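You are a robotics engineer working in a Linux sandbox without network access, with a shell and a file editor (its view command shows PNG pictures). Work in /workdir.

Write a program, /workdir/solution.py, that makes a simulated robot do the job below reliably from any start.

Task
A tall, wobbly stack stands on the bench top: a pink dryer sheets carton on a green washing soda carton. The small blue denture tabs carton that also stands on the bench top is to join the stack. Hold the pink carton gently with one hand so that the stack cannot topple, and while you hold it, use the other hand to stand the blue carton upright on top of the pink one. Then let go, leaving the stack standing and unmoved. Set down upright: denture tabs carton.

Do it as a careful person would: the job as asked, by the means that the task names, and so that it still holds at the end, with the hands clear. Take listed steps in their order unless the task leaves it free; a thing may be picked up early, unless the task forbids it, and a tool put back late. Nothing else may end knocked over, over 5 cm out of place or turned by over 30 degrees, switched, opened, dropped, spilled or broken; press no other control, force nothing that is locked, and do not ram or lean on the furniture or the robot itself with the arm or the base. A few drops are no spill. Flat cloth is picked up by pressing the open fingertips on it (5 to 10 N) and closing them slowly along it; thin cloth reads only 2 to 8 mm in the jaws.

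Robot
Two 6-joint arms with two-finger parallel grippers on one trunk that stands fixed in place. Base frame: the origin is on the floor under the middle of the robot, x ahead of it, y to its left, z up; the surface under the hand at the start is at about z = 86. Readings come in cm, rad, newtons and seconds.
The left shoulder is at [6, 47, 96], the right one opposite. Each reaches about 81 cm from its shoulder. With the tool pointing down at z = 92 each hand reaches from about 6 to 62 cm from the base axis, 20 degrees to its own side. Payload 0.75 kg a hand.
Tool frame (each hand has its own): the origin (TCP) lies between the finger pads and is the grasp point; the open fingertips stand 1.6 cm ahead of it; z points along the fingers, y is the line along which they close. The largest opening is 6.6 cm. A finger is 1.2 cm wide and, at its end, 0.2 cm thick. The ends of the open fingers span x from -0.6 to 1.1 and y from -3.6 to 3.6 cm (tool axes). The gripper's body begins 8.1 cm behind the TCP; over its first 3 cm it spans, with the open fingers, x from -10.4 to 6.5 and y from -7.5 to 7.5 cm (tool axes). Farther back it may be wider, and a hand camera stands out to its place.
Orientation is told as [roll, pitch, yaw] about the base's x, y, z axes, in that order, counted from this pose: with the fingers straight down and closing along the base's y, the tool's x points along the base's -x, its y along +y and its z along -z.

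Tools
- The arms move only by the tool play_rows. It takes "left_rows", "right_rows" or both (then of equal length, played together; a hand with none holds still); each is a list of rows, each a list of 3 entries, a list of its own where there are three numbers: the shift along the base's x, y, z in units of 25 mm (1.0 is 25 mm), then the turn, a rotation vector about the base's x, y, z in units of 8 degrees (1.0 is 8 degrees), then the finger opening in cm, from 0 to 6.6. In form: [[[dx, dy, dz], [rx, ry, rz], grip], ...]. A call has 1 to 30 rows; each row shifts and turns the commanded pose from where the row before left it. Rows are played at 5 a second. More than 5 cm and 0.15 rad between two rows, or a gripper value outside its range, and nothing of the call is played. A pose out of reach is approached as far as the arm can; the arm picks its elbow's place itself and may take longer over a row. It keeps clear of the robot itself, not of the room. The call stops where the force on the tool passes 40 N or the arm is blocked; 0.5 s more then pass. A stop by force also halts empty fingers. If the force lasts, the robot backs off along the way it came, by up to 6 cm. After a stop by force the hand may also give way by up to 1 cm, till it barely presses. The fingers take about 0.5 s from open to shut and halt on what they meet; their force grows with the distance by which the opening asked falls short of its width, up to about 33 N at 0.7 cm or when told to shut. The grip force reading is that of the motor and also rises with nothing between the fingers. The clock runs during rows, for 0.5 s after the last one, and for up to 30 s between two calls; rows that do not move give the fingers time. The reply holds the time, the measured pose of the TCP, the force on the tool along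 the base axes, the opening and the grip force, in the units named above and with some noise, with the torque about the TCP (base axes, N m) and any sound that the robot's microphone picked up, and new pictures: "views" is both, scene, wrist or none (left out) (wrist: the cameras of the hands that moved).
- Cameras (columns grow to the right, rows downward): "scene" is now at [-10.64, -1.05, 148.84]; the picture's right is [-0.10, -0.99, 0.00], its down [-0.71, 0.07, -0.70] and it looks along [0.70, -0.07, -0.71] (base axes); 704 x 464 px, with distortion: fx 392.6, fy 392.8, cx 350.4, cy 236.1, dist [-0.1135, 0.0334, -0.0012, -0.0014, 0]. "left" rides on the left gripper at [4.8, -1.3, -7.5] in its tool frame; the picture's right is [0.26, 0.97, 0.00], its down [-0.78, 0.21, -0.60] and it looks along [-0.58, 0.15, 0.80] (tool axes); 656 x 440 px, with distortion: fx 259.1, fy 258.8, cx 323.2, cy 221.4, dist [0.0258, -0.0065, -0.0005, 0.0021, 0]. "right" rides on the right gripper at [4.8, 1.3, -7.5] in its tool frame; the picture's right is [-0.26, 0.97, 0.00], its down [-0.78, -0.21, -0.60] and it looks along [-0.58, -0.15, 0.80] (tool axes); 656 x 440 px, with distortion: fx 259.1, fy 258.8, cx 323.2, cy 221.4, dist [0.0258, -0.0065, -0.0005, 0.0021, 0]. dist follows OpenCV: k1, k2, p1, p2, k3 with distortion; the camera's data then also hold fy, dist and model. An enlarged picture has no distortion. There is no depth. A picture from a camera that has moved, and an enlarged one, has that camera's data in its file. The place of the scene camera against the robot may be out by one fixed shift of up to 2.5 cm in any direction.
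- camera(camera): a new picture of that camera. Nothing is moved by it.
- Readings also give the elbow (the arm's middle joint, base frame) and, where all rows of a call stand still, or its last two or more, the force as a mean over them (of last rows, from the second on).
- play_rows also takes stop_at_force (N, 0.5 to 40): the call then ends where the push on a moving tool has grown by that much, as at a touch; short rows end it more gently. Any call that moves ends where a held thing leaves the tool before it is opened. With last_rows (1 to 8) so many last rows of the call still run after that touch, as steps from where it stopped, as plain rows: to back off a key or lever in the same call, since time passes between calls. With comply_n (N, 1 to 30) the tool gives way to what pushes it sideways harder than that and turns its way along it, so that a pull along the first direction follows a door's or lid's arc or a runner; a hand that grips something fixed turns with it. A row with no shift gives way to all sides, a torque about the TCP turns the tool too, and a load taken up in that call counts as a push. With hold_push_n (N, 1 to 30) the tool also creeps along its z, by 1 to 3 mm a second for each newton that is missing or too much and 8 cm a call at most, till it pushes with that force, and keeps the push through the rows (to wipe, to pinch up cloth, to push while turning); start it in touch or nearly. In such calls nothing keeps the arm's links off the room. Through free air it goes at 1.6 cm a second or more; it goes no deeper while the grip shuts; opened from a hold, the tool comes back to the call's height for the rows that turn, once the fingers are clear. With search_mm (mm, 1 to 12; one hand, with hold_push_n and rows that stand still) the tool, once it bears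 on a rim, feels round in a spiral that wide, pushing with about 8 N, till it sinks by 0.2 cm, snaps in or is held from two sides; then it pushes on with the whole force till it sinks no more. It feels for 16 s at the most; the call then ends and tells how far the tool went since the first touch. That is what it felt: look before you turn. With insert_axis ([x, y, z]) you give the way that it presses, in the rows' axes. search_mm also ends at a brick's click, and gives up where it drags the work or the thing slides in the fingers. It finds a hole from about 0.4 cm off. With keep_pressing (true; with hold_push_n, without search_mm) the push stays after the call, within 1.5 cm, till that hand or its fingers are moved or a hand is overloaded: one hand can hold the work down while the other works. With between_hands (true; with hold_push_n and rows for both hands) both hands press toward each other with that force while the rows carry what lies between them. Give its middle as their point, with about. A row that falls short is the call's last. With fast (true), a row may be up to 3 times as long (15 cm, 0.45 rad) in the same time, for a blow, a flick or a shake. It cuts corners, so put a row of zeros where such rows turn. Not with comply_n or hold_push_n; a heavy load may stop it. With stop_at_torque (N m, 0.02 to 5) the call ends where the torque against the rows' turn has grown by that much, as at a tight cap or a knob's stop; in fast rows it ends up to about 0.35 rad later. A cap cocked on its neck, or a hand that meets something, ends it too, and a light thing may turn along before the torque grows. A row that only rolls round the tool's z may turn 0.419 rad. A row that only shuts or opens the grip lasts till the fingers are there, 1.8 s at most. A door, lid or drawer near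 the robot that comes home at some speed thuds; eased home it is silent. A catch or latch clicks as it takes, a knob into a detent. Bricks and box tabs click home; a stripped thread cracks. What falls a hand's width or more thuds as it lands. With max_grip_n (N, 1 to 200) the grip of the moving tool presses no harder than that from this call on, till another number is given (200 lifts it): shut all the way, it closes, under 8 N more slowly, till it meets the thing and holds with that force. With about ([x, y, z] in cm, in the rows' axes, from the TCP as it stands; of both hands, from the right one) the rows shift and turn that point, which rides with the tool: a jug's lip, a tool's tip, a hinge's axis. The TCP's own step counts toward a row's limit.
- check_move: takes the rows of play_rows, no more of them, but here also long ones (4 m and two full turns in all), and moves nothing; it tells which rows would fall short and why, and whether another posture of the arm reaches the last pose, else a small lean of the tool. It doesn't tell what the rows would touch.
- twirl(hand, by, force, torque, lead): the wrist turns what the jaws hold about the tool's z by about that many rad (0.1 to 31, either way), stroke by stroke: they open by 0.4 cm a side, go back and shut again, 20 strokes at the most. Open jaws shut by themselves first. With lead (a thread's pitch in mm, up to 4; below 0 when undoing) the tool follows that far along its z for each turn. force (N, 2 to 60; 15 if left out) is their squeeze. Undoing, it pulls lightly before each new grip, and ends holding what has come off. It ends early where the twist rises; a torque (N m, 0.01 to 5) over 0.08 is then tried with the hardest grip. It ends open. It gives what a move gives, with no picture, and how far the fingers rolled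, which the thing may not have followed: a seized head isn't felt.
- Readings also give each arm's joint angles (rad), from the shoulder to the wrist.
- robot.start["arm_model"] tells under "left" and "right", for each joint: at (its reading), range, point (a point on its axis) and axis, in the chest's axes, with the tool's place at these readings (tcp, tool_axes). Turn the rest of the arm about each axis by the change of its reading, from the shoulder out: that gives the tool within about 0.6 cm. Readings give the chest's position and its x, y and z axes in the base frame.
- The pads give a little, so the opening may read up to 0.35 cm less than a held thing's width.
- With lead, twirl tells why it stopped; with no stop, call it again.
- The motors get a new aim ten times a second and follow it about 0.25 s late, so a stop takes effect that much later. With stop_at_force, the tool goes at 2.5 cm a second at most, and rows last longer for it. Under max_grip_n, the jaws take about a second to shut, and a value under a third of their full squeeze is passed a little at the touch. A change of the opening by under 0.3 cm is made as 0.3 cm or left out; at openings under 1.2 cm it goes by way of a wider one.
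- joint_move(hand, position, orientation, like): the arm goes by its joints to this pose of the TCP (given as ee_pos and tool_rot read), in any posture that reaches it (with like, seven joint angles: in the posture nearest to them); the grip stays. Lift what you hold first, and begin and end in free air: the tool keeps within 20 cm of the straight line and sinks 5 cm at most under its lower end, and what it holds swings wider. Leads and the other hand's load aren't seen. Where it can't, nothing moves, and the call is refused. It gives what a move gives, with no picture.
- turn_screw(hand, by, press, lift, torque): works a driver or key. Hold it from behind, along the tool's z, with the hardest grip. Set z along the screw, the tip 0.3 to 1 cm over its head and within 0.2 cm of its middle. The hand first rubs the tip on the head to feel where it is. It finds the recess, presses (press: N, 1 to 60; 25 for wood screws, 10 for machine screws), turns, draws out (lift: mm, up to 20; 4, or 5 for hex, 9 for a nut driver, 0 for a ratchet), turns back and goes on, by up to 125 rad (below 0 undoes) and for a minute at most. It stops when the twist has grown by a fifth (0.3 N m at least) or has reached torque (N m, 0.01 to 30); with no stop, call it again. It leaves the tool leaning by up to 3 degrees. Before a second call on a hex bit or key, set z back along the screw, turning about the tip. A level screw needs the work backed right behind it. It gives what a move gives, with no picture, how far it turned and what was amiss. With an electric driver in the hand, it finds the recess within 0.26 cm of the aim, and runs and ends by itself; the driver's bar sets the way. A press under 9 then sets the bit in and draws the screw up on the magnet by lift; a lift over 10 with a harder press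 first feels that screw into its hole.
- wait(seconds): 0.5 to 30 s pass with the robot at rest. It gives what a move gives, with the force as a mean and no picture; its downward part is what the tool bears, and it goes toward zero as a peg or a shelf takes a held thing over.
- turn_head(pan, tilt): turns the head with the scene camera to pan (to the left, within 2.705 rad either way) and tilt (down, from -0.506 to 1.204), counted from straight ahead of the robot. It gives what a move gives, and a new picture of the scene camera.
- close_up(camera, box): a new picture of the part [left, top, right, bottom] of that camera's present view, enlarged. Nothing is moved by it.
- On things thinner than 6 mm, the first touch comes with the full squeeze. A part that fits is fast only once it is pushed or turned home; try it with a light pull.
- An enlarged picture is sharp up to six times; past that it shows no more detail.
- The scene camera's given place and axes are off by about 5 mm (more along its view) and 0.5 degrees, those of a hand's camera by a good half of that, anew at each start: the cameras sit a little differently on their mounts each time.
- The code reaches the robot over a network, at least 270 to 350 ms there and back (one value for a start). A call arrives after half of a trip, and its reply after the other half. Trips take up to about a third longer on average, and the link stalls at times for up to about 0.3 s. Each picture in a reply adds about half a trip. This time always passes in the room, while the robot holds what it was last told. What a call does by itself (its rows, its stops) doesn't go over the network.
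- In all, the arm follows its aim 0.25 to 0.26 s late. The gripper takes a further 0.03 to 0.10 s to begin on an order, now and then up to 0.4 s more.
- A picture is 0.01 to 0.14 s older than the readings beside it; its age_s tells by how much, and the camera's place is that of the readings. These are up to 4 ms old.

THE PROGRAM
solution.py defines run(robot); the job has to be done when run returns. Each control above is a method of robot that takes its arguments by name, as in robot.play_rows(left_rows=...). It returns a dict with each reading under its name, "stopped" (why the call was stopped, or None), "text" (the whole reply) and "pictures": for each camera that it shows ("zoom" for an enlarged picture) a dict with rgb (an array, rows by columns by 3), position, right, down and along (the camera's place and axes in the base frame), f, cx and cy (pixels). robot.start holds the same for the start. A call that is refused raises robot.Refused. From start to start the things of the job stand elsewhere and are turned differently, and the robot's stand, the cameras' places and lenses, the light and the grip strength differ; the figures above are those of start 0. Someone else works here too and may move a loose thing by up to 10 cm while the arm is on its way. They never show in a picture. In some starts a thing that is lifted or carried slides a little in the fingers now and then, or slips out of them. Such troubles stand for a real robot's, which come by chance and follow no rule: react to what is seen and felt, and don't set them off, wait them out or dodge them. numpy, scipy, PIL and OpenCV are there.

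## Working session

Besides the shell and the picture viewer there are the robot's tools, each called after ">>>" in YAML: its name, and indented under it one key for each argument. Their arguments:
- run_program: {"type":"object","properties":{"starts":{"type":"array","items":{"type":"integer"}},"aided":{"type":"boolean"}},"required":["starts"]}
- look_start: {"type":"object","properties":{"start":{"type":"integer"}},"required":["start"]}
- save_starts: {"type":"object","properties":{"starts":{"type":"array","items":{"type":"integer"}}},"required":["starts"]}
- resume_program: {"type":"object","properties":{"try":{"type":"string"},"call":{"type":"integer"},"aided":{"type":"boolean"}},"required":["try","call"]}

Start 0 reads:
time_s: 0.0
left_ee_pos: [30.05, 46.99, 115.83]
left_tool_rot: [0.002, 0.007, 0.002]
left_contact_force: [-0.6, 0.2, -0.8]
left_torque: [0.01, -0.05, -0.02]
left_grip_width: 6.6
left_grip_force: 0.0
left_joint angles: [0.002, -0.337, 0.0, 1.585, -0.002, 1.901, 0.002]
left_elbow: [1.69, 47.01, 126.3]
right_ee_pos: [30.06, -46.99, 115.84]
right_tool_rot: [0.002, 0.007, 0.004]
right_contact_force: [0.3, -0.7, -0.6]
right_torque: [0.01, -0.01, 0.02]
right_grip_width: 6.6
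right_grip_force: 0.0
right_joint angles: [0.0, -0.337, 0.0, 1.583, 0.002, 1.901, -0.003]
right_elbow: [1.69, -46.98, 126.3]
chest position: [0.02, -0.0, 95.99]
chest axes: [[1.0, 0.0, 0.0], [0.0, 1.0, 0.0], [0.0, 0.0, 1.0]]
head pan, tilt: [-0.105, 0.791]
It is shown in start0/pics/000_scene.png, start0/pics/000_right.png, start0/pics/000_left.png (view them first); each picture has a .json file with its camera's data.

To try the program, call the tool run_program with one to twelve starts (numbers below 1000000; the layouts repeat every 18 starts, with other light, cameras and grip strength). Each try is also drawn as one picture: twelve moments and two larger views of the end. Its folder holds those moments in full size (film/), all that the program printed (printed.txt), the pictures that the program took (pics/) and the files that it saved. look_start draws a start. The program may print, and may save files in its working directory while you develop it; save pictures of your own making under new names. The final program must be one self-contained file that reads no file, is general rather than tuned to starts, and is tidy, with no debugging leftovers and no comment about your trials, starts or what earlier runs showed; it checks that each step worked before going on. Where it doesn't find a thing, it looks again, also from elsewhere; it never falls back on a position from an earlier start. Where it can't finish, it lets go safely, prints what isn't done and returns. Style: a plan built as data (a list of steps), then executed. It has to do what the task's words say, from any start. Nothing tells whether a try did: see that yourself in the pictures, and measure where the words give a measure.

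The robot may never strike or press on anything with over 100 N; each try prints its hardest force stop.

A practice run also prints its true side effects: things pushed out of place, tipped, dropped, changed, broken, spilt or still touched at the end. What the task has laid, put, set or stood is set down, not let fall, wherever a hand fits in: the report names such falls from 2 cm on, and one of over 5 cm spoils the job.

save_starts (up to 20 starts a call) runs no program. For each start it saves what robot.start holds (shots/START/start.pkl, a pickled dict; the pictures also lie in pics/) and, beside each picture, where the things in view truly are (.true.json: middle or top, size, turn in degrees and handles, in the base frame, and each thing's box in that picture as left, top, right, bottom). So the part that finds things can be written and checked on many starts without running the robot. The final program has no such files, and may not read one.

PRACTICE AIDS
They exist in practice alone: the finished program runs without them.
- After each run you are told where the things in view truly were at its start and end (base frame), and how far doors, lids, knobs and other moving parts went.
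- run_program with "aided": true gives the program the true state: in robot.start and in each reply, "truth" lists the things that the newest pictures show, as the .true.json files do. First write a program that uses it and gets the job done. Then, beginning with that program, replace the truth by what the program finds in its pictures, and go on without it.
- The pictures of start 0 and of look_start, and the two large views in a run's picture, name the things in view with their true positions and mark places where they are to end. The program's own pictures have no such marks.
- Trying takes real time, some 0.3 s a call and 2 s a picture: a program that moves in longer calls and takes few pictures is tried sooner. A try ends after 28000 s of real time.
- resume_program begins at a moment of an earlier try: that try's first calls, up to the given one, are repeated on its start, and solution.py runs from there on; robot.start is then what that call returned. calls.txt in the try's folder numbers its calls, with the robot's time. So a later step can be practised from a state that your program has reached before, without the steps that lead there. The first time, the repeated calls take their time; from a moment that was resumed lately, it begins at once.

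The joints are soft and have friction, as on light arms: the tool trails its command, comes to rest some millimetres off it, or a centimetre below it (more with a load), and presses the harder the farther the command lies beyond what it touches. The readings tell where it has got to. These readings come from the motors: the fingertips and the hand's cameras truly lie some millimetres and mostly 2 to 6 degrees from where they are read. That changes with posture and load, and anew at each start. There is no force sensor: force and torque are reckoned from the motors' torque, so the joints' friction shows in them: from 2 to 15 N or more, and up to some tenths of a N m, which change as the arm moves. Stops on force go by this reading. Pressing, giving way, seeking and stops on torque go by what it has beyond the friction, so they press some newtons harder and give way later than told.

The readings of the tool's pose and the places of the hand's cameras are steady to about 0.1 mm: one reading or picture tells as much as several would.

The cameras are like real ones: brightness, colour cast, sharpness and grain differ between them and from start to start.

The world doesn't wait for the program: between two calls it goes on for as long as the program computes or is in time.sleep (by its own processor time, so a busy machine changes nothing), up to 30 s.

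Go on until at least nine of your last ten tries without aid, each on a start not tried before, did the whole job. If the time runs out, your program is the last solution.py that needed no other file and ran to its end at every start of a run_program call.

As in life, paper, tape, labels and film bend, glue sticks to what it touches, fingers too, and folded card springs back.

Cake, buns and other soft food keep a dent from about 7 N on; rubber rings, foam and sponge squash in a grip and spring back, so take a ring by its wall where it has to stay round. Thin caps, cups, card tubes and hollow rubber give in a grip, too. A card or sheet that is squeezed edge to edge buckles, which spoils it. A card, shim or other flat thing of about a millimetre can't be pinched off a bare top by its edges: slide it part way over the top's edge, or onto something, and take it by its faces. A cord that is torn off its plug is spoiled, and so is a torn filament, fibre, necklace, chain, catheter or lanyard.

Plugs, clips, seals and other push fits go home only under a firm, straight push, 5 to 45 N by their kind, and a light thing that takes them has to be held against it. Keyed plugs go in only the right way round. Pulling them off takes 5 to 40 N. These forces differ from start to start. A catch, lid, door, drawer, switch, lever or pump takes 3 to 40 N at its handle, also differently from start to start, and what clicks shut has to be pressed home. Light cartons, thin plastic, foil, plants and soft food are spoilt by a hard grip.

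```bash
cd /workdir; ls -laR . | head -50; cat start0/pics/*.json; nproc; free -g; python3 -c "import cv2, scipy, numpy, sys; print(cv2.__version__, scipy.__version__, numpy.__version__, sys.version)"; pip list 2>/dev/null
```

```text
.:
total 16
drwxr-xr-x  4 agent agent 4096 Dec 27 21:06 .
drwxr-xr-x 22 root  root  4096 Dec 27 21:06 ..
drwxr-xr-x  2 agent agent 4096 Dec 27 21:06 pics
drwxr-xr-x  3 agent agent 4096 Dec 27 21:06 start0

./pics:
total 8
drwxr-xr-x 2 agent agent 4096 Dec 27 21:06 .
drwxr-xr-x 4 agent agent 4096 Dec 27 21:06 ..

./start0:
total 12
drwxr-xr-x 3 agent agent 4096 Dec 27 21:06 .
drwxr-xr-x 4 agent agent 4096 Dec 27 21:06 ..
drwxr-xr-x 2 agent agent 4096 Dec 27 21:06 pics

./start0/pics:
total 1208
drwxr-xr-x 2 agent agent   4096 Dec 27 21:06 .
drwxr-xr-x 3 agent agent   4096 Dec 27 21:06 ..
-rw-r--r-- 1 agent agent    275 Jan  1  1970 000_left.json
-rw-r--r-- 1 agent agent 392069 Jan  1  1970 000_left.png
-rw-r--r-- 1 agent agent    276 Jan  1  1970 000_right.json
-rw-r--r-- 1 agent agent 295903 Jan  1  1970 000_right.png
-rw-r--r-- 1 agent agent    277 Jan  1  1970 000_scene.json
-rw-r--r-- 1 agent agent 520922 Jan  1  1970 000_scene.png
{"position": [25.21, 45.71, 123.33], "right": [-0.2556, 0.9667, 0.0023], "down": [0.7799, 0.2048, 0.5915], "along": [0.5713, 0.1529, -0.8064], "f": 259.1, "cx": 323.2, "cy": 221.4, "fy": 258.8, "dist": [0.0258, -0.0065, -0.0005, 0.0021, 0], "model": "radial", "age_s": 0.088}{"position": [25.31, -45.74, 123.23], "right": [0.255, 0.967, -0.0009], "down": [0.7802, -0.2052, 0.5909], "along": [0.5712, -0.1514, -0.8067], "f": 259.1, "cx": 323.2, "cy": 221.4, "fy": 258.8, "dist": [0.0258, -0.0065, -0.0005, 0.0021, 0], "model": "radial", "age_s": 0.073}{"position": [-10.64, -1.05, 148.84], "right": [-0.1041, -0.9946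, 0.0], "down": [-0.7064, 0.0739, -0.704], "along": [0.7001, -0.0732, -0.7102], "f": 392.6, "cx": 350.4, "cy": 236.1, "fy": 392.8, "dist": [-0.1135, 0.0334, -0.0012, -0.0014, 0], "model": "radial", "age_s": 0.071}2
               total        used        free      shared  buff/cache   available
Mem:               3           0           3           0           0           3
Swap:              0           0           0
4.12.0 1.16.1 2.3.5 3.13.15 (main, Aug  5 2026, 12:25:43) [GCC 15.3.0]
```

View /workdir/start0/pics/000_scene.png

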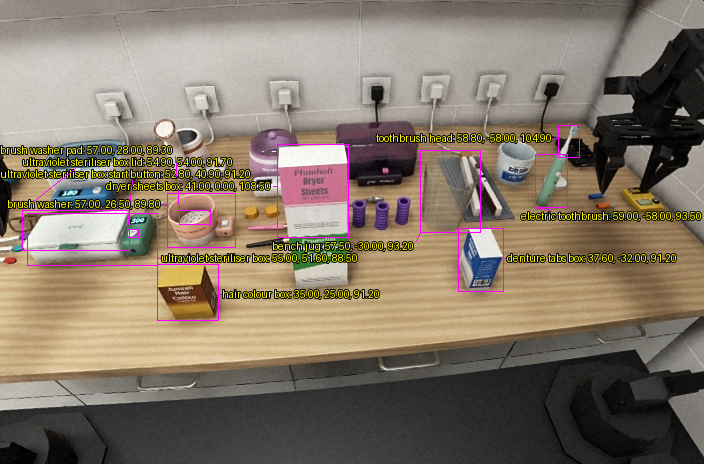

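View /workdir/start0/pics/000_right.png

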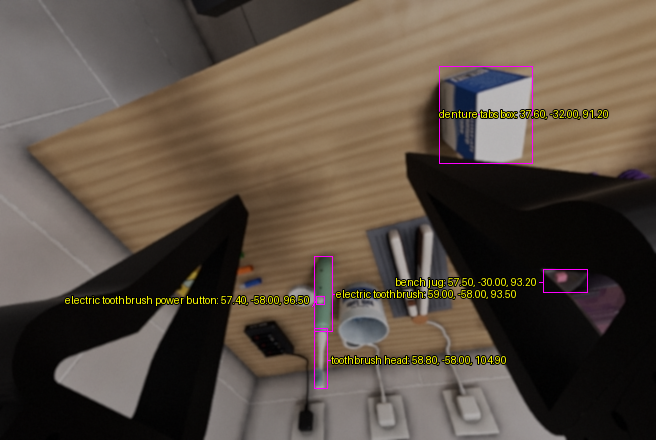

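View /workdir/start0/pics/000_left.png

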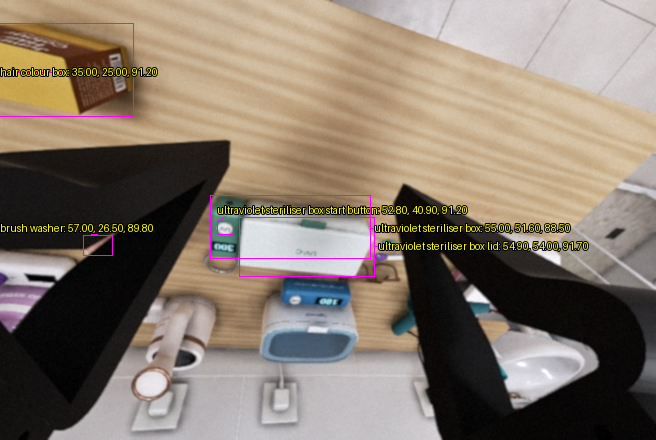

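>>> save_starts:
  starts: [0,1,2,3,4,5,6,7,8,9,10,11,12,13,14,15,16,17]

```text
shots/0: start.pkl, pics/000_scene.true.json, pics/000_right.true.json, pics/000_left.true.json
shots/1: start.pkl, pics/000_scene.true.json, pics/000_right.true.json, pics/000_left.true.json
shots/2: start.pkl, pics/000_scene.true.json, pics/000_right.true.json, pics/000_left.true.json
shots/3: start.pkl, pics/000_scene.true.json, pics/000_right.true.json, pics/000_left.true.json
shots/4: start.pkl, pics/000_scene.true.json, pics/000_right.true.json, pics/000_left.true.json
shots/5: start.pkl, pics/000_scene.true.json, pics/000_right.true.json, pics/000_left.true.json
shots/6: start.pkl, pics/000_scene.true.json, pics/000_right.true.json, pics/000_left.true.json
shots/7: start.pkl, pics/000_scene.true.json, pics/000_right.true.json, pics/000_left.true.json
shots/8: start.pkl, pics/000_scene.true.json, pics/000_right.true.json, pics/000_left.true.json
shots/9: start.pkl, pics/000_scene.true.json, pics/000_right.true.json, pics/000_left.true.json
shots/10: start.pkl, pics/000_scene.true.json, pics/000_right.true.json, pics/000_left.true.json
shots/11: start.pkl, pics/000_scene.true.json, pics/000_right.true.json, pics/000_left.true.json
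shots/12: start.pkl, pics/000_scene.true.json, pics/000_right.true.json, pics/000_left.true.json
shots/13: start.pkl, pics/000_scene.true.json, pics/000_right.true.json, pics/000_left.true.json
shots/14: start.pkl, pics/000_scene.true.json, pics/000_right.true.json, pics/000_left.true.json
shots/15: start.pkl, pics/000_scene.true.json, pics/000_right.true.json, pics/000_left.true.json
shots/16: start.pkl, pics/000_scene.true.json, pics/000_right.true.json, pics/000_left.true.json
shots/17: start.pkl, pics/000_scene.true.json, pics/000_right.true.json, pics/000_left.true.json
```

```bash
cd /workdir; ls shots/0 shots/0/pics; cat shots/0/pics/000_scene.true.json; echo; python3 -c "
import pickle, numpy as np
d=pickle.load(open('shots/0/start.pkl','rb'))
for k,v in d.items():
    if k=='pictures':
        for c,p in v.items():
            print(c,{a:(b if a!='rgb' else b.shape) for a,b in p.items()})
    else: print(k,':',v)
"
```

```text
shots/0:
pics
start.pkl

shots/0/pics:
000_left.json
000_left.png
000_left.true.json
000_right.json
000_right.png
000_right.true.json
000_scene.json
000_scene.png
000_scene.true.json
{"time_s": 0.0, "things": [{"name": "dryer sheets box", "centre": [41.0, 0.0, 108.5], "size": [10.5, 5.5, 15.0], "yaw": -90.0, "tilt": 0, "foot_top_z": [101.0, 116.0], "box": [277, 144, 348, 237]}, {"name": "denture tabs box", "centre": [37.6, -32.0, 91.2], "size": [7.8, 4.5, 10.5], "yaw": 178.0, "tilt": 0, "foot_top_z": [86.0, 96.5], "box": [458, 228, 503, 291]}, {"name": "toothbrush head", "centre": [58.8, -58.0, 104.9], "size": [1.5, 1.8, 7.8], "yaw": -90.0, "tilt": 0, "foot_top_z": [101.0, 108.8], "box": [558, 125, 579, 157]}, {"name": "hair colour box", "centre": [35.0, 25.0, 91.2], "size": [7.8, 4.5, 10.5], "yaw": -90.0, "tilt": 0, "foot_top_z": [86.0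, 96.5], "box": [157, 264, 218, 320]}, {"name": "ultraviolet steriliser box start button", "centre": [52.8, 40.9, 91.2], "handles": [[52.8, 40.9, 91.4]], "moves": "slides", "axis": [0.0, 0.0, -1.0], "now": -0.0, "shut_open": [0.0, 0.3], "box": [127, 229, 138, 237]}, {"name": "ultraviolet steriliser box lid", "centre": [54.9, 54.0, 91.7], "handles": [[49.2, 54.0, 91.6]], "moves": "turns", "axis": [0.0, 1.0, 0.0], "pivot": [60.1, 54.0, 91.2], "now": -0.0, "shut_open": [0.0, 100.0], "box": [22, 210, 129, 250]}, {"name": "electric toothbrush power button", "centre": [57.4, -58.0, 96.5], "handles": [[57.2, -58.0, 96.5]], "moves": "slides", "axis": [1.0, 0.0, 0.0], "now": -0.0, "shut_open": [0.0, 0.3]}, {"name": "ultraviolet steriliser box", "centre": [55.0, 51.6, 88.5], "size": [26.2, 10.0, 5.0], "yaw": -90.0, "tilt": 0, "foot_top_z": [86.0, 91.0], "box": [27, 213, 157, 265]}, {"name": "electric toothbrush", "centre": [59.0, -58.0, 93.5], "size": [3.0, 3.0, 15.0], "yaw": -90.0, "tilt": 0, "foot_top_z": [86.0, 101.0], "box": [535, 154, 567, 207]}, {"name": "bench jug", "centre": [57.5, -30.0, 93.2], "size": [17.3, 12.0, 14.5], "yaw": 0.0, "tilt": 0, "foot_top_z": [86.0, 100.5], "handles": [[65.5, -30.0, 94.0]], "box": [420, 150, 480, 232]}, {"name": "brush washer pad", "centre": [57.0, 28.0, 89.3], "moves": "turns", "axis": [0.0, 0.0, 1.0], "pivot": [57.0, 28.0, 89.3], "now": 0.0, "shut_open": [0.0, 360.0], "box": [179, 210, 210, 224]}, {"name": "brush washer", "centre": [57.0, 26.5, 89.8], "size": [13.7, 10.3, 7.5], "yaw": -90.0, "tilt": 0, "foot_top_z": [86.0, 93.5], "box": [167, 193, 235, 247]}]}
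stopped : None
text : time_s: 0.0
left_ee_pos: [30.05, 46.99, 115.83]
left_tool_rot: [0.002, 0.007, 0.002]
left_contact_force: [-0.6, 0.2, -0.8]
left_torque: [0.01, -0.05, -0.02]
left_grip_width: 6.6
left_grip_force: 0.0
left_joint angles: [0.002, -0.337, 0.0, 1.585, -0.002, 1.901, 0.002]
left_elbow: [1.69, 47.01, 126.3]
right_ee_pos: [30.06, -46.99, 115.84]
right_tool_rot: [0.002, 0.007, 0.004]
right_contact_force: [0.3, -0.7, -0.6]
right_torque: [0.01, -0.01, 0.02]
right_grip_width: 6.6
right_grip_force: 0.0
right_joint angles: [0.0, -0.337, 0.0, 1.583, 0.002, 1.901, -0.003]
right_elbow: [1.69, -46.98, 126.3]
chest position: [0.02, -0.0, 95.99]
chest axes: [[1.0, 0.0, 0.0], [0.0, 1.0, 0.0], [0.0, 0.0, 1.0]]
head pan, tilt: [-0.105, 0.791]
time_s : 0.0
left_ee_pos : [30.05, 46.99, 115.83]
left_tool_rot : [0.002, 0.007, 0.002]
left_contact_force : [-0.6, 0.2, -0.8]
left_torque : [0.01, -0.05, -0.02]
left_grip_width : 6.6
left_grip_force : 0.0
left_joint angles : [0.002, -0.337, 0.0, 1.585, -0.002, 1.901, 0.002]
left_elbow : [1.69, 47.01, 126.3]
right_ee_pos : [30.06, -46.99, 115.84]
right_tool_rot : [0.002, 0.007, 0.004]
right_contact_force : [0.3, -0.7, -0.6]
right_torque : [0.01, -0.01, 0.02]
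right_grip_width : 6.6
right_grip_force : 0.0
right_joint angles : [0.0, -0.337, 0.0, 1.583, 0.002, 1.901, -0.003]
right_elbow : [1.69, -46.98, 126.3]
chest position : [0.02, -0.0, 95.99]
chest axes : [[1.0, 0.0, 0.0], [0.0, 1.0, 0.0], [0.0, 0.0, 1.0]]
head pan, tilt : [-0.105, 0.791]
scene {'position': array([-10.64,  -1.05, 148.84]), 'right': array([-0.1041, -0.9946,  0.    ]), 'down': array([-0.7064,  0.0739, -0.704 ]), 'along': array([ 0.7001, -0.0732, -0.7102]), 'f': 392.6, 'cx': 350.4, 'cy': 236.1, 'fy': 392.8, 'dist': array([-0.1135,  0.0334, -0.0012, -0.0014,  0.    ]), 'model': 'radial', 'age_s': 0.071, 'rgb': (464, 704, 3)}
right {'position': array([ 25.31, -45.74, 123.23]), 'right': array([ 2.55e-01,  9.67e-01, -9.00e-04]), 'down': array([ 0.7802, -0.2052,  0.5909]), 'along': array([ 0.5712, -0.1514, -0.8067]), 'f': 259.1, 'cx': 323.2, 'cy': 221.4, 'fy': 258.8, 'dist': array([ 0.0258, -0.0065, -0.0005,  0.0021,  0.    ]), 'model': 'radial', 'age_s': 0.073, 'rgb': (440, 656, 3)}
left {'position': array([ 25.21,  45.71, 123.33]), 'right': array([-0.2556,  0.9667,  0.0023]), 'down': array([0.7799, 0.2048, 0.5915]), 'along': array([ 0.5713,  0.1529, -0.8064]), 'f': 259.1, 'cx': 323.2, 'cy': 221.4, 'fy': 258.8, 'dist': array([ 0.0258, -0.0065, -0.0005,  0.0021,  0.    ]), 'model': 'radial', 'age_s': 0.088, 'rgb': (440, 656, 3)}
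arm_model : {'left': {'at': [0.00175, -0.33615, 0.0, 1.58424, -0.00087, 1.90049, 0.00227], 'range': [[-3.05433, 3.05433], [-1.81514, 1.22173], [0.0, 0.0], [0.03491, 3.10669], [-3.05433, 3.05433], [-1.8326, 2.19911], [-3.05433, 3.05433]], 'point': [[6.0, 47.0, -4.81], [6.0, 47.0, 0.0], [6.0, 47.0, 0.0], [1.73, 47.01, 30.29], [20.69, 46.98, 36.63], [30.18, 46.96, 39.8], [30.1, 46.97, 29.33]], 'axis': [[0.0, 0.0, -1.0], [0.0017, 1.0, 0.0], [0.0, 0.0, 0.0], [0.0017, 1.0, 0.0], [-0.9484, 0.0016, -0.3172], [0.0014, 1.0, 0.0009], [0.0069, -0.0009, 1.0]], 'slides': [False, False, False, False, False, False, False], 'tcp': [30.05, 46.98, 19.83], 'tool_axes': [[-1.0, -0.0017, 0.0061], [-0.0017, 1.0, 0.0009], [-0.0061, 0.0009, -1.0]]}, 'right': {'at': [-0.00017, -0.33598, 0.0, 1.58371, 0.00157, 1.90084, -0.00349], 'range': [[-3.05433, 3.05433], [-1.81514, 1.22173], [0.0, 0.0], [0.03491, 3.10669], [-3.05433, 3.05433], [-1.8326, 2.19911], [-3.05433, 3.05433]], 'point': [[6.0, -47.0, -4.8], [6.0, -47.0, 0.0], [6.0, -47.0, 0.0], [1.73, -47.0, 30.29], [20.7, -47.0, 36.63], [30.18, -47.01, 39.81], [30.11, -46.99, 29.33]], 'axis': [[0.0, 0.0, 1.0], [0.0002, 1.0, 0.0], [0.0, 0.0, 0.0], [0.0002, 1.0, 0.0], [0.9483, -0.0002, 0.3174], [-0.0003, 1.0, 0.0015], [-0.007, 0.0015, -1.0]], 'slides': [False, False, False, False, False, False, False], 'tcp': [30.05, -46.98, 19.83], 'tool_axes': [[-1.0, -0.0031, 0.0062], [-0.0031, 1.0, 0.0015], [-0.0062, 0.0015, -1.0]]}}
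```

```bash
cd /workdir; python3 -c "
import json,pickle
for s in range(18):
    t=json.load(open(f'shots/{s}/pics/000_scene.true.json'))
    d=pickle.load(open(f'shots/{s}/start.pkl','rb'))
    print(s, d['left_ee_pos'], d['right_ee_pos'], d['chest position'], d['head pan, tilt'])
    items = t if isinstance(t,list) else t.get('things',t)
    for it in items:
        s_=json.dumps(it)
        if any(w in s_ for w in ['denture','dryer sheets','soda','hair colour']): print('   ',s_)
"
```

```text
0 [30.05, 46.99, 115.83] [30.06, -46.99, 115.84] [0.02, -0.0, 95.99] [-0.105, 0.791]
    {"name": "dryer sheets box", "centre": [41.0, 0.0, 108.5], "size": [10.5, 5.5, 15.0], "yaw": -90.0, "tilt": 0, "foot_top_z": [101.0, 116.0], "box": [277, 144, 348, 237]}
    {"name": "denture tabs box", "centre": [37.6, -32.0, 91.2], "size": [7.8, 4.5, 10.5], "yaw": 178.0, "tilt": 0, "foot_top_z": [86.0, 96.5], "box": [458, 228, 503, 291]}
    {"name": "hair colour box", "centre": [35.0, 25.0, 91.2], "size": [7.8, 4.5, 10.5], "yaw": -90.0, "tilt": 0, "foot_top_z": [86.0, 96.5], "box": [157, 264, 218, 320]}
1 [30.03, 47.01, 115.78] [30.07, -47.01, 115.82] [-0.0, 0.01, 96.01] [0.119, 0.529]
    {"name": "dryer sheets box", "centre": [46.0, 5.0, 108.5], "size": [10.5, 5.5, 15.0], "yaw": -90.0, "tilt": 0, "foot_top_z": [101.0, 116.0], "box": [344, 252, 395, 324]}
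    {"name": "denture tabs box", "centre": [52.6, -9.9, 91.2], "size": [7.8, 4.5, 10.5], "yaw": -171.0, "tilt": 0, "foot_top_z": [86.0, 96.5], "box": [411, 303, 439, 352]}
    {"name": "hair colour box", "centre": [40.0, 30.0, 91.2], "size": [7.8, 4.5, 10.5], "yaw": -90.0, "tilt": 0, "foot_top_z": [86.0, 96.5], "box": [242, 326, 285, 372]}
2 [30.03, 46.97, 115.78] [30.03, -46.99, 115.86] [0.0, -0.01, 95.98] [0.239, 0.572]
    {"name": "dryer sheets box", "centre": [41.0, 5.0, 108.5], "size": [10.5, 5.5, 15.0], "yaw": -90.0, "tilt": 0, "foot_top_z": [101.0, 116.0], "box": [371, 242, 428, 317]}
    {"name": "denture tabs box", "centre": [44.0, -15.8, 91.2], "size": [7.8, 4.5, 10.5], "yaw": 88.0, "tilt": 0, "foot_top_z": [86.0, 96.5], "box": [454, 313, 498, 360]}
    {"name": "hair colour box", "centre": [35.0, 30.0, 91.2], "size": [7.8, 4.5, 10.5], "yaw": -90.0, "tilt": 0, "foot_top_z": [86.0, 96.5], "box": [269, 307, 309, 354]}
3 [30.05, 46.98, 115.77] [30.04, -47.01, 115.81] [0.02, -0.01, 95.99] [0.086, 0.686]
    {"name": "dryer sheets box", "centre": [41.0, 5.0, 108.5], "size": [10.5, 5.5, 15.0], "yaw": -90.0, "tilt": 0, "foot_top_z": [101.0, 116.0], "box": [332, 204, 389, 278]}
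    {"name": "denture tabs box", "centre": [33.0, -25.1, 91.2], "size": [7.8, 4.5, 10.5], "yaw": -178.0, "tilt": 0, "foot_top_z": [86.0, 96.5], "box": [470, 303, 513, 361]}
    {"name": "hair colour box", "centre": [35.0, 30.0, 91.2], "size": [7.8, 4.5, 10.5], "yaw": -90.0, "tilt": 0, "foot_top_z": [86.0, 96.5], "box": [227, 284, 273, 330]}
4 [30.01, 46.99, 115.8] [30.07, -47.01, 115.86] [0.0, -0.01, 95.99] [-0.005, 0.855]
    {"name": "dryer sheets box", "centre": [41.0, 5.0, 108.5], "size": [10.5, 5.5, 15.0], "yaw": -90.0, "tilt": 0, "foot_top_z": [101.0, 116.0], "box": [297, 139, 355, 215]}
    {"name": "denture tabs box", "centre": [36.9, -15.8, 91.2], "size": [7.8, 4.5, 10.5], "yaw": -43.0, "tilt": 0, "foot_top_z": [86.0, 96.5], "box": [401, 220, 442, 276]}
    {"name": "hair colour box", "centre": [35.0, 30.0, 91.2], "size": [7.8, 4.5, 10.5], "yaw": -90.0, "tilt": 0, "foot_top_z": [86.0, 96.5], "box": [197, 234, 248, 278]}
5 [30.04, 47.03, 115.8] [30.05, -47.04, 115.82] [0.01, -0.02, 96.01] [-0.305, 0.887]
    {"name": "dryer sheets box", "centre": [41.0, 5.0, 108.5], "size": [10.5, 5.5, 15.0], "yaw": -90.0, "tilt": 0, "foot_top_z": [101.0, 116.0], "box": [154, 111, 247, 213]}
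    {"name": "denture tabs box", "centre": [28.6, -24.2, 91.2], "size": [7.8, 4.5, 10.5], "yaw": 0.0, "tilt": 0, "foot_top_z": [86.0, 96.5], "box": [368, 208, 408, 275]}
    {"name": "hair colour box", "centre": [35.0, 30.0, 91.2], "size": [7.8, 4.5, 10.5], "yaw": -90.0, "tilt": 0, "foot_top_z": [86.0, 96.5], "box": [61, 255, 135, 315]}
6 [30.0, 47.05, 115.81] [30.07, -46.99, 115.85] [-0.01, 0.02, 96.02] [-0.169, 0.838]
    {"name": "dryer sheets box", "centre": [41.0, 5.0, 108.5], "size": [10.5, 5.5, 15.0], "yaw": -90.0, "tilt": 0, "foot_top_z": [101.0, 116.0], "box": [247, 151, 311, 227]}
    {"name": "denture tabs box", "centre": [35.4, -8.8, 91.2], "size": [7.8, 4.5, 10.5], "yaw": 47.0, "tilt": 0, "foot_top_z": [86.0, 96.5], "box": [330, 228, 369, 280]}
    {"name": "hair colour box", "centre": [35.0, 30.0, 91.2], "size": [7.8, 4.5, 10.5], "yaw": -90.0, "tilt": 0, "foot_top_z": [86.0, 96.5], "box": [160, 253, 214, 298]}
7 [30.05, 47.03, 115.77] [30.04, -47.05, 115.87] [-0.01, -0.01, 96.0] [0.049, 0.7]
    {"name": "dryer sheets box", "centre": [46.0, 5.0, 108.5], "size": [10.5, 5.5, 15.0], "yaw": -90.0, "tilt": 0, "foot_top_z": [101.0, 116.0], "box": [313, 177, 371, 254]}
    {"name": "denture tabs box", "centre": [47.1, -22.9, 91.2], "size": [7.8, 4.5, 10.5], "yaw": -175.0, "tilt": 0, "foot_top_z": [86.0, 96.5], "box": [447, 249, 485, 304]}
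    {"name": "hair colour box", "centre": [40.0, 30.0, 91.2], "size": [7.8, 4.5, 10.5], "yaw": -90.0, "tilt": 0, "foot_top_z": [86.0, 96.5], "box": [205, 269, 255, 316]}
8 [30.04, 47.03, 115.79] [30.06, -46.96, 115.85] [-0.01, -0.02, 96.01] [-0.068, 0.777]
    {"name": "dryer sheets box", "centre": [41.0, 5.0, 108.5], "size": [10.5, 5.5, 15.0], "yaw": -90.0, "tilt": 0, "foot_top_z": [101.0, 116.0], "box": [245, 154, 321, 248]}
    {"name": "denture tabs box", "centre": [44.3, -13.2, 91.2], "size": [7.8, 4.5, 10.5], "yaw": -154.0, "tilt": 0, "foot_top_z": [86.0, 96.5], "box": [366, 221, 408, 287]}
    {"name": "hair colour box", "centre": [35.0, 30.0, 91.2], "size": [7.8, 4.5, 10.5], "yaw": -90.0, "tilt": 0, "foot_top_z": [86.0, 96.5], "box": [126, 273, 192, 330]}
9 [30.07, 47.02, 115.77] [30.07, -46.99, 115.81] [-0.01, -0.01, 96.0] [0.23, 0.757]
    {"name": "dryer sheets box", "centre": [41.0, 5.0, 108.5], "size": [10.5, 5.5, 15.0], "yaw": -90.0, "tilt": 0, "foot_top_z": [101.0, 116.0], "box": [377, 166, 443, 253]}
    {"name": "denture tabs box", "centre": [33.0, -7.0, 91.2], "size": [7.8, 4.5, 10.5], "yaw": -15.0, "tilt": 0, "foot_top_z": [86.0, 96.5], "box": [433, 276, 475, 343]}
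    {"name": "hair colour box", "centre": [35.0, 30.0, 91.2], "size": [7.8, 4.5, 10.5], "yaw": -90.0, "tilt": 0, "foot_top_z": [86.0, 96.5], "box": [261, 247, 307, 298]}
10 [30.03, 47.0, 115.8] [30.1, -47.0, 115.81] [-0.0, 0.02, 95.99] [-0.12, 0.721]
    {"name": "dryer sheets box", "centre": [41.0, 5.0, 108.5], "size": [10.5, 5.5, 15.0], "yaw": -90.0, "tilt": 0, "foot_top_z": [101.0, 116.0], "box": [240, 188, 312, 275]}
    {"name": "denture tabs box", "centre": [30.9, -21.2, 91.2], "size": [7.8, 4.5, 10.5], "yaw": 74.0, "tilt": 0, "foot_top_z": [86.0, 96.5], "box": [401, 295, 449, 349]}
    {"name": "hair colour box", "centre": [35.0, 30.0, 91.2], "size": [7.8, 4.5, 10.5], "yaw": -90.0, "tilt": 0, "foot_top_z": [86.0, 96.5], "box": [131, 301, 195, 355]}
11 [30.03, 47.01, 115.83] [30.07, -47.0, 115.85] [-0.01, -0.01, 96.0] [-0.29, 0.883]
    {"name": "dryer sheets box", "centre": [41.0, 5.0, 108.5], "size": [10.5, 5.5, 15.0], "yaw": -90.0, "tilt": 0, "foot_top_z": [101.0, 116.0], "box": [174, 119, 261, 216]}
    {"name": "denture tabs box", "centre": [33.0, -20.6, 91.2], "size": [7.8, 4.5, 10.5], "yaw": -129.0, "tilt": 0, "foot_top_z": [86.0, 96.5], "box": [348, 205, 392, 263]}
    {"name": "hair colour box", "centre": [35.0, 30.0, 91.2], "size": [7.8, 4.5, 10.5], "yaw": -90.0, "tilt": 0, "foot_top_z": [86.0, 96.5], "box": [82, 253, 151, 311]}
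12 [30.05, 46.96, 115.75] [30.02, -47.01, 115.86] [-0.01, -0.0, 96.0] [-0.096, 0.813]
    {"name": "dryer sheets box", "centre": [41.0, 5.0, 108.5], "size": [10.5, 5.5, 15.0], "yaw": -90.0, "tilt": 0, "foot_top_z": [101.0, 116.0], "box": [246, 139, 320, 230]}
    {"name": "denture tabs box", "centre": [41.6, -21.8, 91.2], "size": [7.8, 4.5, 10.5], "yaw": 96.0, "tilt": 0, "foot_top_z": [86.0, 96.5], "box": [401, 214, 450, 267]}
    {"name": "hair colour box", "centre": [35.0, 30.0, 91.2], "size": [7.8, 4.5, 10.5], "yaw": -90.0, "tilt": 0, "foot_top_z": [86.0, 96.5], "box": [137, 255, 199, 309]}
13 [30.06, 47.02, 115.81] [30.04, -46.98, 115.86] [0.01, -0.01, 95.99] [-0.143, 0.607]
    {"name": "dryer sheets box", "centre": [41.0, 0.0, 108.5], "size": [10.5, 5.5, 15.0], "yaw": -90.0, "tilt": 0, "foot_top_z": [101.0, 116.0], "box": [258, 232, 329, 322]}
    {"name": "denture tabs box", "centre": [43.5, -23.8, 91.2], "size": [7.8, 4.5, 10.5], "yaw": 81.0, "tilt": 0, "foot_top_z": [86.0, 96.5], "box": [394, 297, 438, 347]}
    {"name": "hair colour box", "centre": [35.0, 25.0, 91.2], "size": [7.8, 4.5, 10.5], "yaw": -90.0, "tilt": 0, "foot_top_z": [86.0, 96.5], "box": [135, 348, 200, 408]}
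14 [30.06, 47.03, 115.8] [30.06, -46.99, 115.82] [0.01, 0.01, 96.0] [-0.297, 0.656]
    {"name": "dryer sheets box", "centre": [41.0, 5.0, 108.5], "size": [10.5, 5.5, 15.0], "yaw": -90.0, "tilt": 0, "foot_top_z": [101.0, 116.0], "box": [183, 220, 265, 315]}
    {"name": "denture tabs box", "centre": [38.1, -7.4, 91.2], "size": [7.8, 4.5, 10.5], "yaw": 104.0, "tilt": 0, "foot_top_z": [86.0, 96.5], "box": [282, 297, 330, 359]}
    {"name": "hair colour box", "centre": [35.0, 30.0, 91.2], "size": [7.8, 4.5, 10.5], "yaw": -90.0, "tilt": 0, "foot_top_z": [86.0, 96.5], "box": [72, 351, 146, 416]}
15 [30.02, 46.98, 115.79] [30.04, -47.0, 115.8] [0.02, 0.02, 95.99] [-0.262, 0.803]
    {"name": "dryer sheets box", "centre": [46.0, 0.0, 108.5], "size": [10.5, 5.5, 15.0], "yaw": -90.0, "tilt": 0, "foot_top_z": [101.0, 116.0], "box": [233, 148, 298, 229]}
    {"name": "denture tabs box", "centre": [38.9, -24.2, 91.2], "size": [7.8, 4.5, 10.5], "yaw": 127.0, "tilt": 0, "foot_top_z": [86.0, 96.5], "box": [364, 220, 399, 275]}
    {"name": "hair colour box", "centre": [40.0, 25.0, 91.2], "size": [7.8, 4.5, 10.5], "yaw": -90.0, "tilt": 0, "foot_top_z": [86.0, 96.5], "box": [145, 260, 200, 310]}
16 [30.04, 47.04, 115.82] [30.05, -46.99, 115.81] [0.0, -0.01, 95.99] [-0.286, 0.667]
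    {"name": "dryer sheets box", "centre": [41.0, 5.0, 108.5], "size": [10.5, 5.5, 15.0], "yaw": -90.0, "tilt": 0, "foot_top_z": [101.0, 116.0], "box": [193, 222, 270, 310]}
    {"name": "denture tabs box", "centre": [35.8, -7.3, 91.2], "size": [7.8, 4.5, 10.5], "yaw": 74.0, "tilt": 0, "foot_top_z": [86.0, 96.5], "box": [290, 306, 331, 353]}
    {"name": "hair colour box", "centre": [35.0, 30.0, 91.2], "size": [7.8, 4.5, 10.5], "yaw": -90.0, "tilt": 0, "foot_top_z": [86.0, 96.5], "box": [92, 344, 162, 404]}
17 [30.08, 47.02, 115.78] [30.05, -46.95, 115.83] [0.02, 0.01, 95.99] [-0.159, 0.857]
    {"name": "dryer sheets box", "centre": [41.0, 5.0, 108.5], "size": [10.5, 5.5, 15.0], "yaw": -90.0, "tilt": 0, "foot_top_z": [101.0, 116.0], "box": [220, 121, 300, 216]}
    {"name": "denture tabs box", "centre": [31.9, -2.2, 91.2], "size": [7.8, 4.5, 10.5], "yaw": -54.0, "tilt": 0, "foot_top_z": [86.0, 96.5], "box": [292, 233, 341, 303]}
    {"name": "hair colour box", "centre": [35.0, 30.0, 91.2], "size": [7.8, 4.5, 10.5], "yaw": -90.0, "tilt": 0, "foot_top_z": [86.0, 96.5], "box": [113, 248, 179, 305]}
```

```bash
cd /workdir; mkdir -p v; python3 -c "
import pickle, numpy as np, cv2
ims=[]
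for s in range(18):
    d=pickle.load(open(f'shots/{s}/start.pkl','rb'))
    p=d['pictures']['scene']
    im=p['rgb'][:,:,::-1].copy()
    print(s, im.shape, p['position'], p['f'], p['dist'], d['pictures']['left']['f'], d['pictures']['left']['rgb'].shape,d['pictures']['left']['position'])
    im=cv2.resize(im,(704,464))
    cv2.putText(im,str(s),(10,30),0,1,(0,0,255),2)
    ims.append(im)
for k in range(3):
    g=np.vstack([np.hstack(ims[k*6+r*2:k*6+r*2+2]) for r in range(3)])
    cv2.imwrite(f'v/grid{k}.png',g)
"
```

```text
0 (464, 704, 3) [-10.64  -1.05 148.84] 392.6 [-0.1135  0.0334 -0.0012 -0.0014  0.    ] 259.1 (440, 656, 3) [ 25.21  45.71 123.33]
1 (464, 704, 3) [ -9.28   1.37 151.68] 313.2 [-0.1135  0.0334 -0.0012 -0.0014  0.    ] 259.1 (440, 656, 3) [ 25.23  45.83 123.32]
2 (464, 704, 3) [ -9.71   2.68 151.19] 301.7 [-0.1135  0.0334 -0.0012 -0.0014  0.    ] 259.1 (440, 656, 3) [ 25.2   45.65 123.31]
3 (464, 704, 3) [ -9.98   0.91 149.93] 327.1 [-0.1135  0.0334 -0.0012 -0.0014  0.    ] 259.1 (440, 656, 3) [ 25.23  45.75 123.3 ]
4 (464, 704, 3) [-1.103e+01 -5.000e-02  1.482e+02] 327.0 [-0.1135  0.0334 -0.0012 -0.0014  0.    ] 259.1 (440, 656, 3) [ 25.16  45.76 123.33]
5 (464, 704, 3) [-11.71  -2.83 147.88] 373.2 [-0.1135  0.0334 -0.0012 -0.0014  0.    ] 259.1 (440, 656, 3) [ 25.27  45.69 123.31]
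6 (464, 704, 3) [-11.05  -1.65 148.36] 303.9 [-0.1135  0.0334 -0.0012 -0.0014  0.    ] 259.1 (440, 656, 3) [ 25.21  45.81 123.34]
7 (464, 704, 3) [-10.03   0.52 149.78] 352.0 [-0.1135  0.0334 -0.0012 -0.0014  0.    ] 259.1 (440, 656, 3) [ 25.23  45.73 123.28]
8 (464, 704, 3) [-10.52  -0.69 148.98] 398.1 [-0.1135  0.0334 -0.0012 -0.0014  0.    ] 259.1 (440, 656, 3) [ 25.32  45.75 123.31]
9 (464, 704, 3) [-10.65   2.35 149.17] 348.2 [-0.1135  0.0334 -0.0012 -0.0014  0.    ] 259.1 (440, 656, 3) [ 25.21  45.71 123.31]
10 (464, 704, 3) [-10.22  -1.27 149.55] 365.7 [-0.1135  0.0334 -0.0012 -0.0014  0.    ] 259.1 (440, 656, 3) [ 25.33  45.65 123.32]
11 (464, 704, 3) [-11.64  -2.69 147.92] 356.7 [-0.1135  0.0334 -0.0012 -0.0014  0.    ] 259.1 (440, 656, 3) [ 25.2   45.76 123.27]
12 (464, 704, 3) [-10.78  -0.95 148.61] 381.2 [-0.1135  0.0334 -0.0012 -0.0014  0.    ] 259.1 (440, 656, 3) [ 25.36  45.68 123.29]
13 (464, 704, 3) [ -9.65  -1.6  150.8 ] 377.4 [-0.1135  0.0334 -0.0012 -0.0014  0.    ] 259.1 (440, 656, 3) [ 25.37  45.76 123.33]
14 (464, 704, 3) [-10.25  -3.19 150.26] 367.9 [-0.1135  0.0334 -0.0012 -0.0014  0.    ] 259.1 (440, 656, 3) [ 25.17  45.76 123.35]
15 (464, 704, 3) [-11.01  -2.6  148.72] 323.8 [-0.1135  0.0334 -0.0012 -0.0014  0.    ] 259.1 (440, 656, 3) [ 25.33  45.71 123.32]
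16 (464, 704, 3) [-10.28  -3.07 150.13] 334.6 [-0.1135  0.0334 -0.0012 -0.0014  0.    ] 259.1 (440, 656, 3) [ 25.21  45.84 123.37]
17 (464, 704, 3) [-11.17  -1.53 148.17] 383.1 [-0.1135  0.0334 -0.0012 -0.0014  0.    ] 259.1 (440, 656, 3) [ 25.25  45.81 123.31]
```

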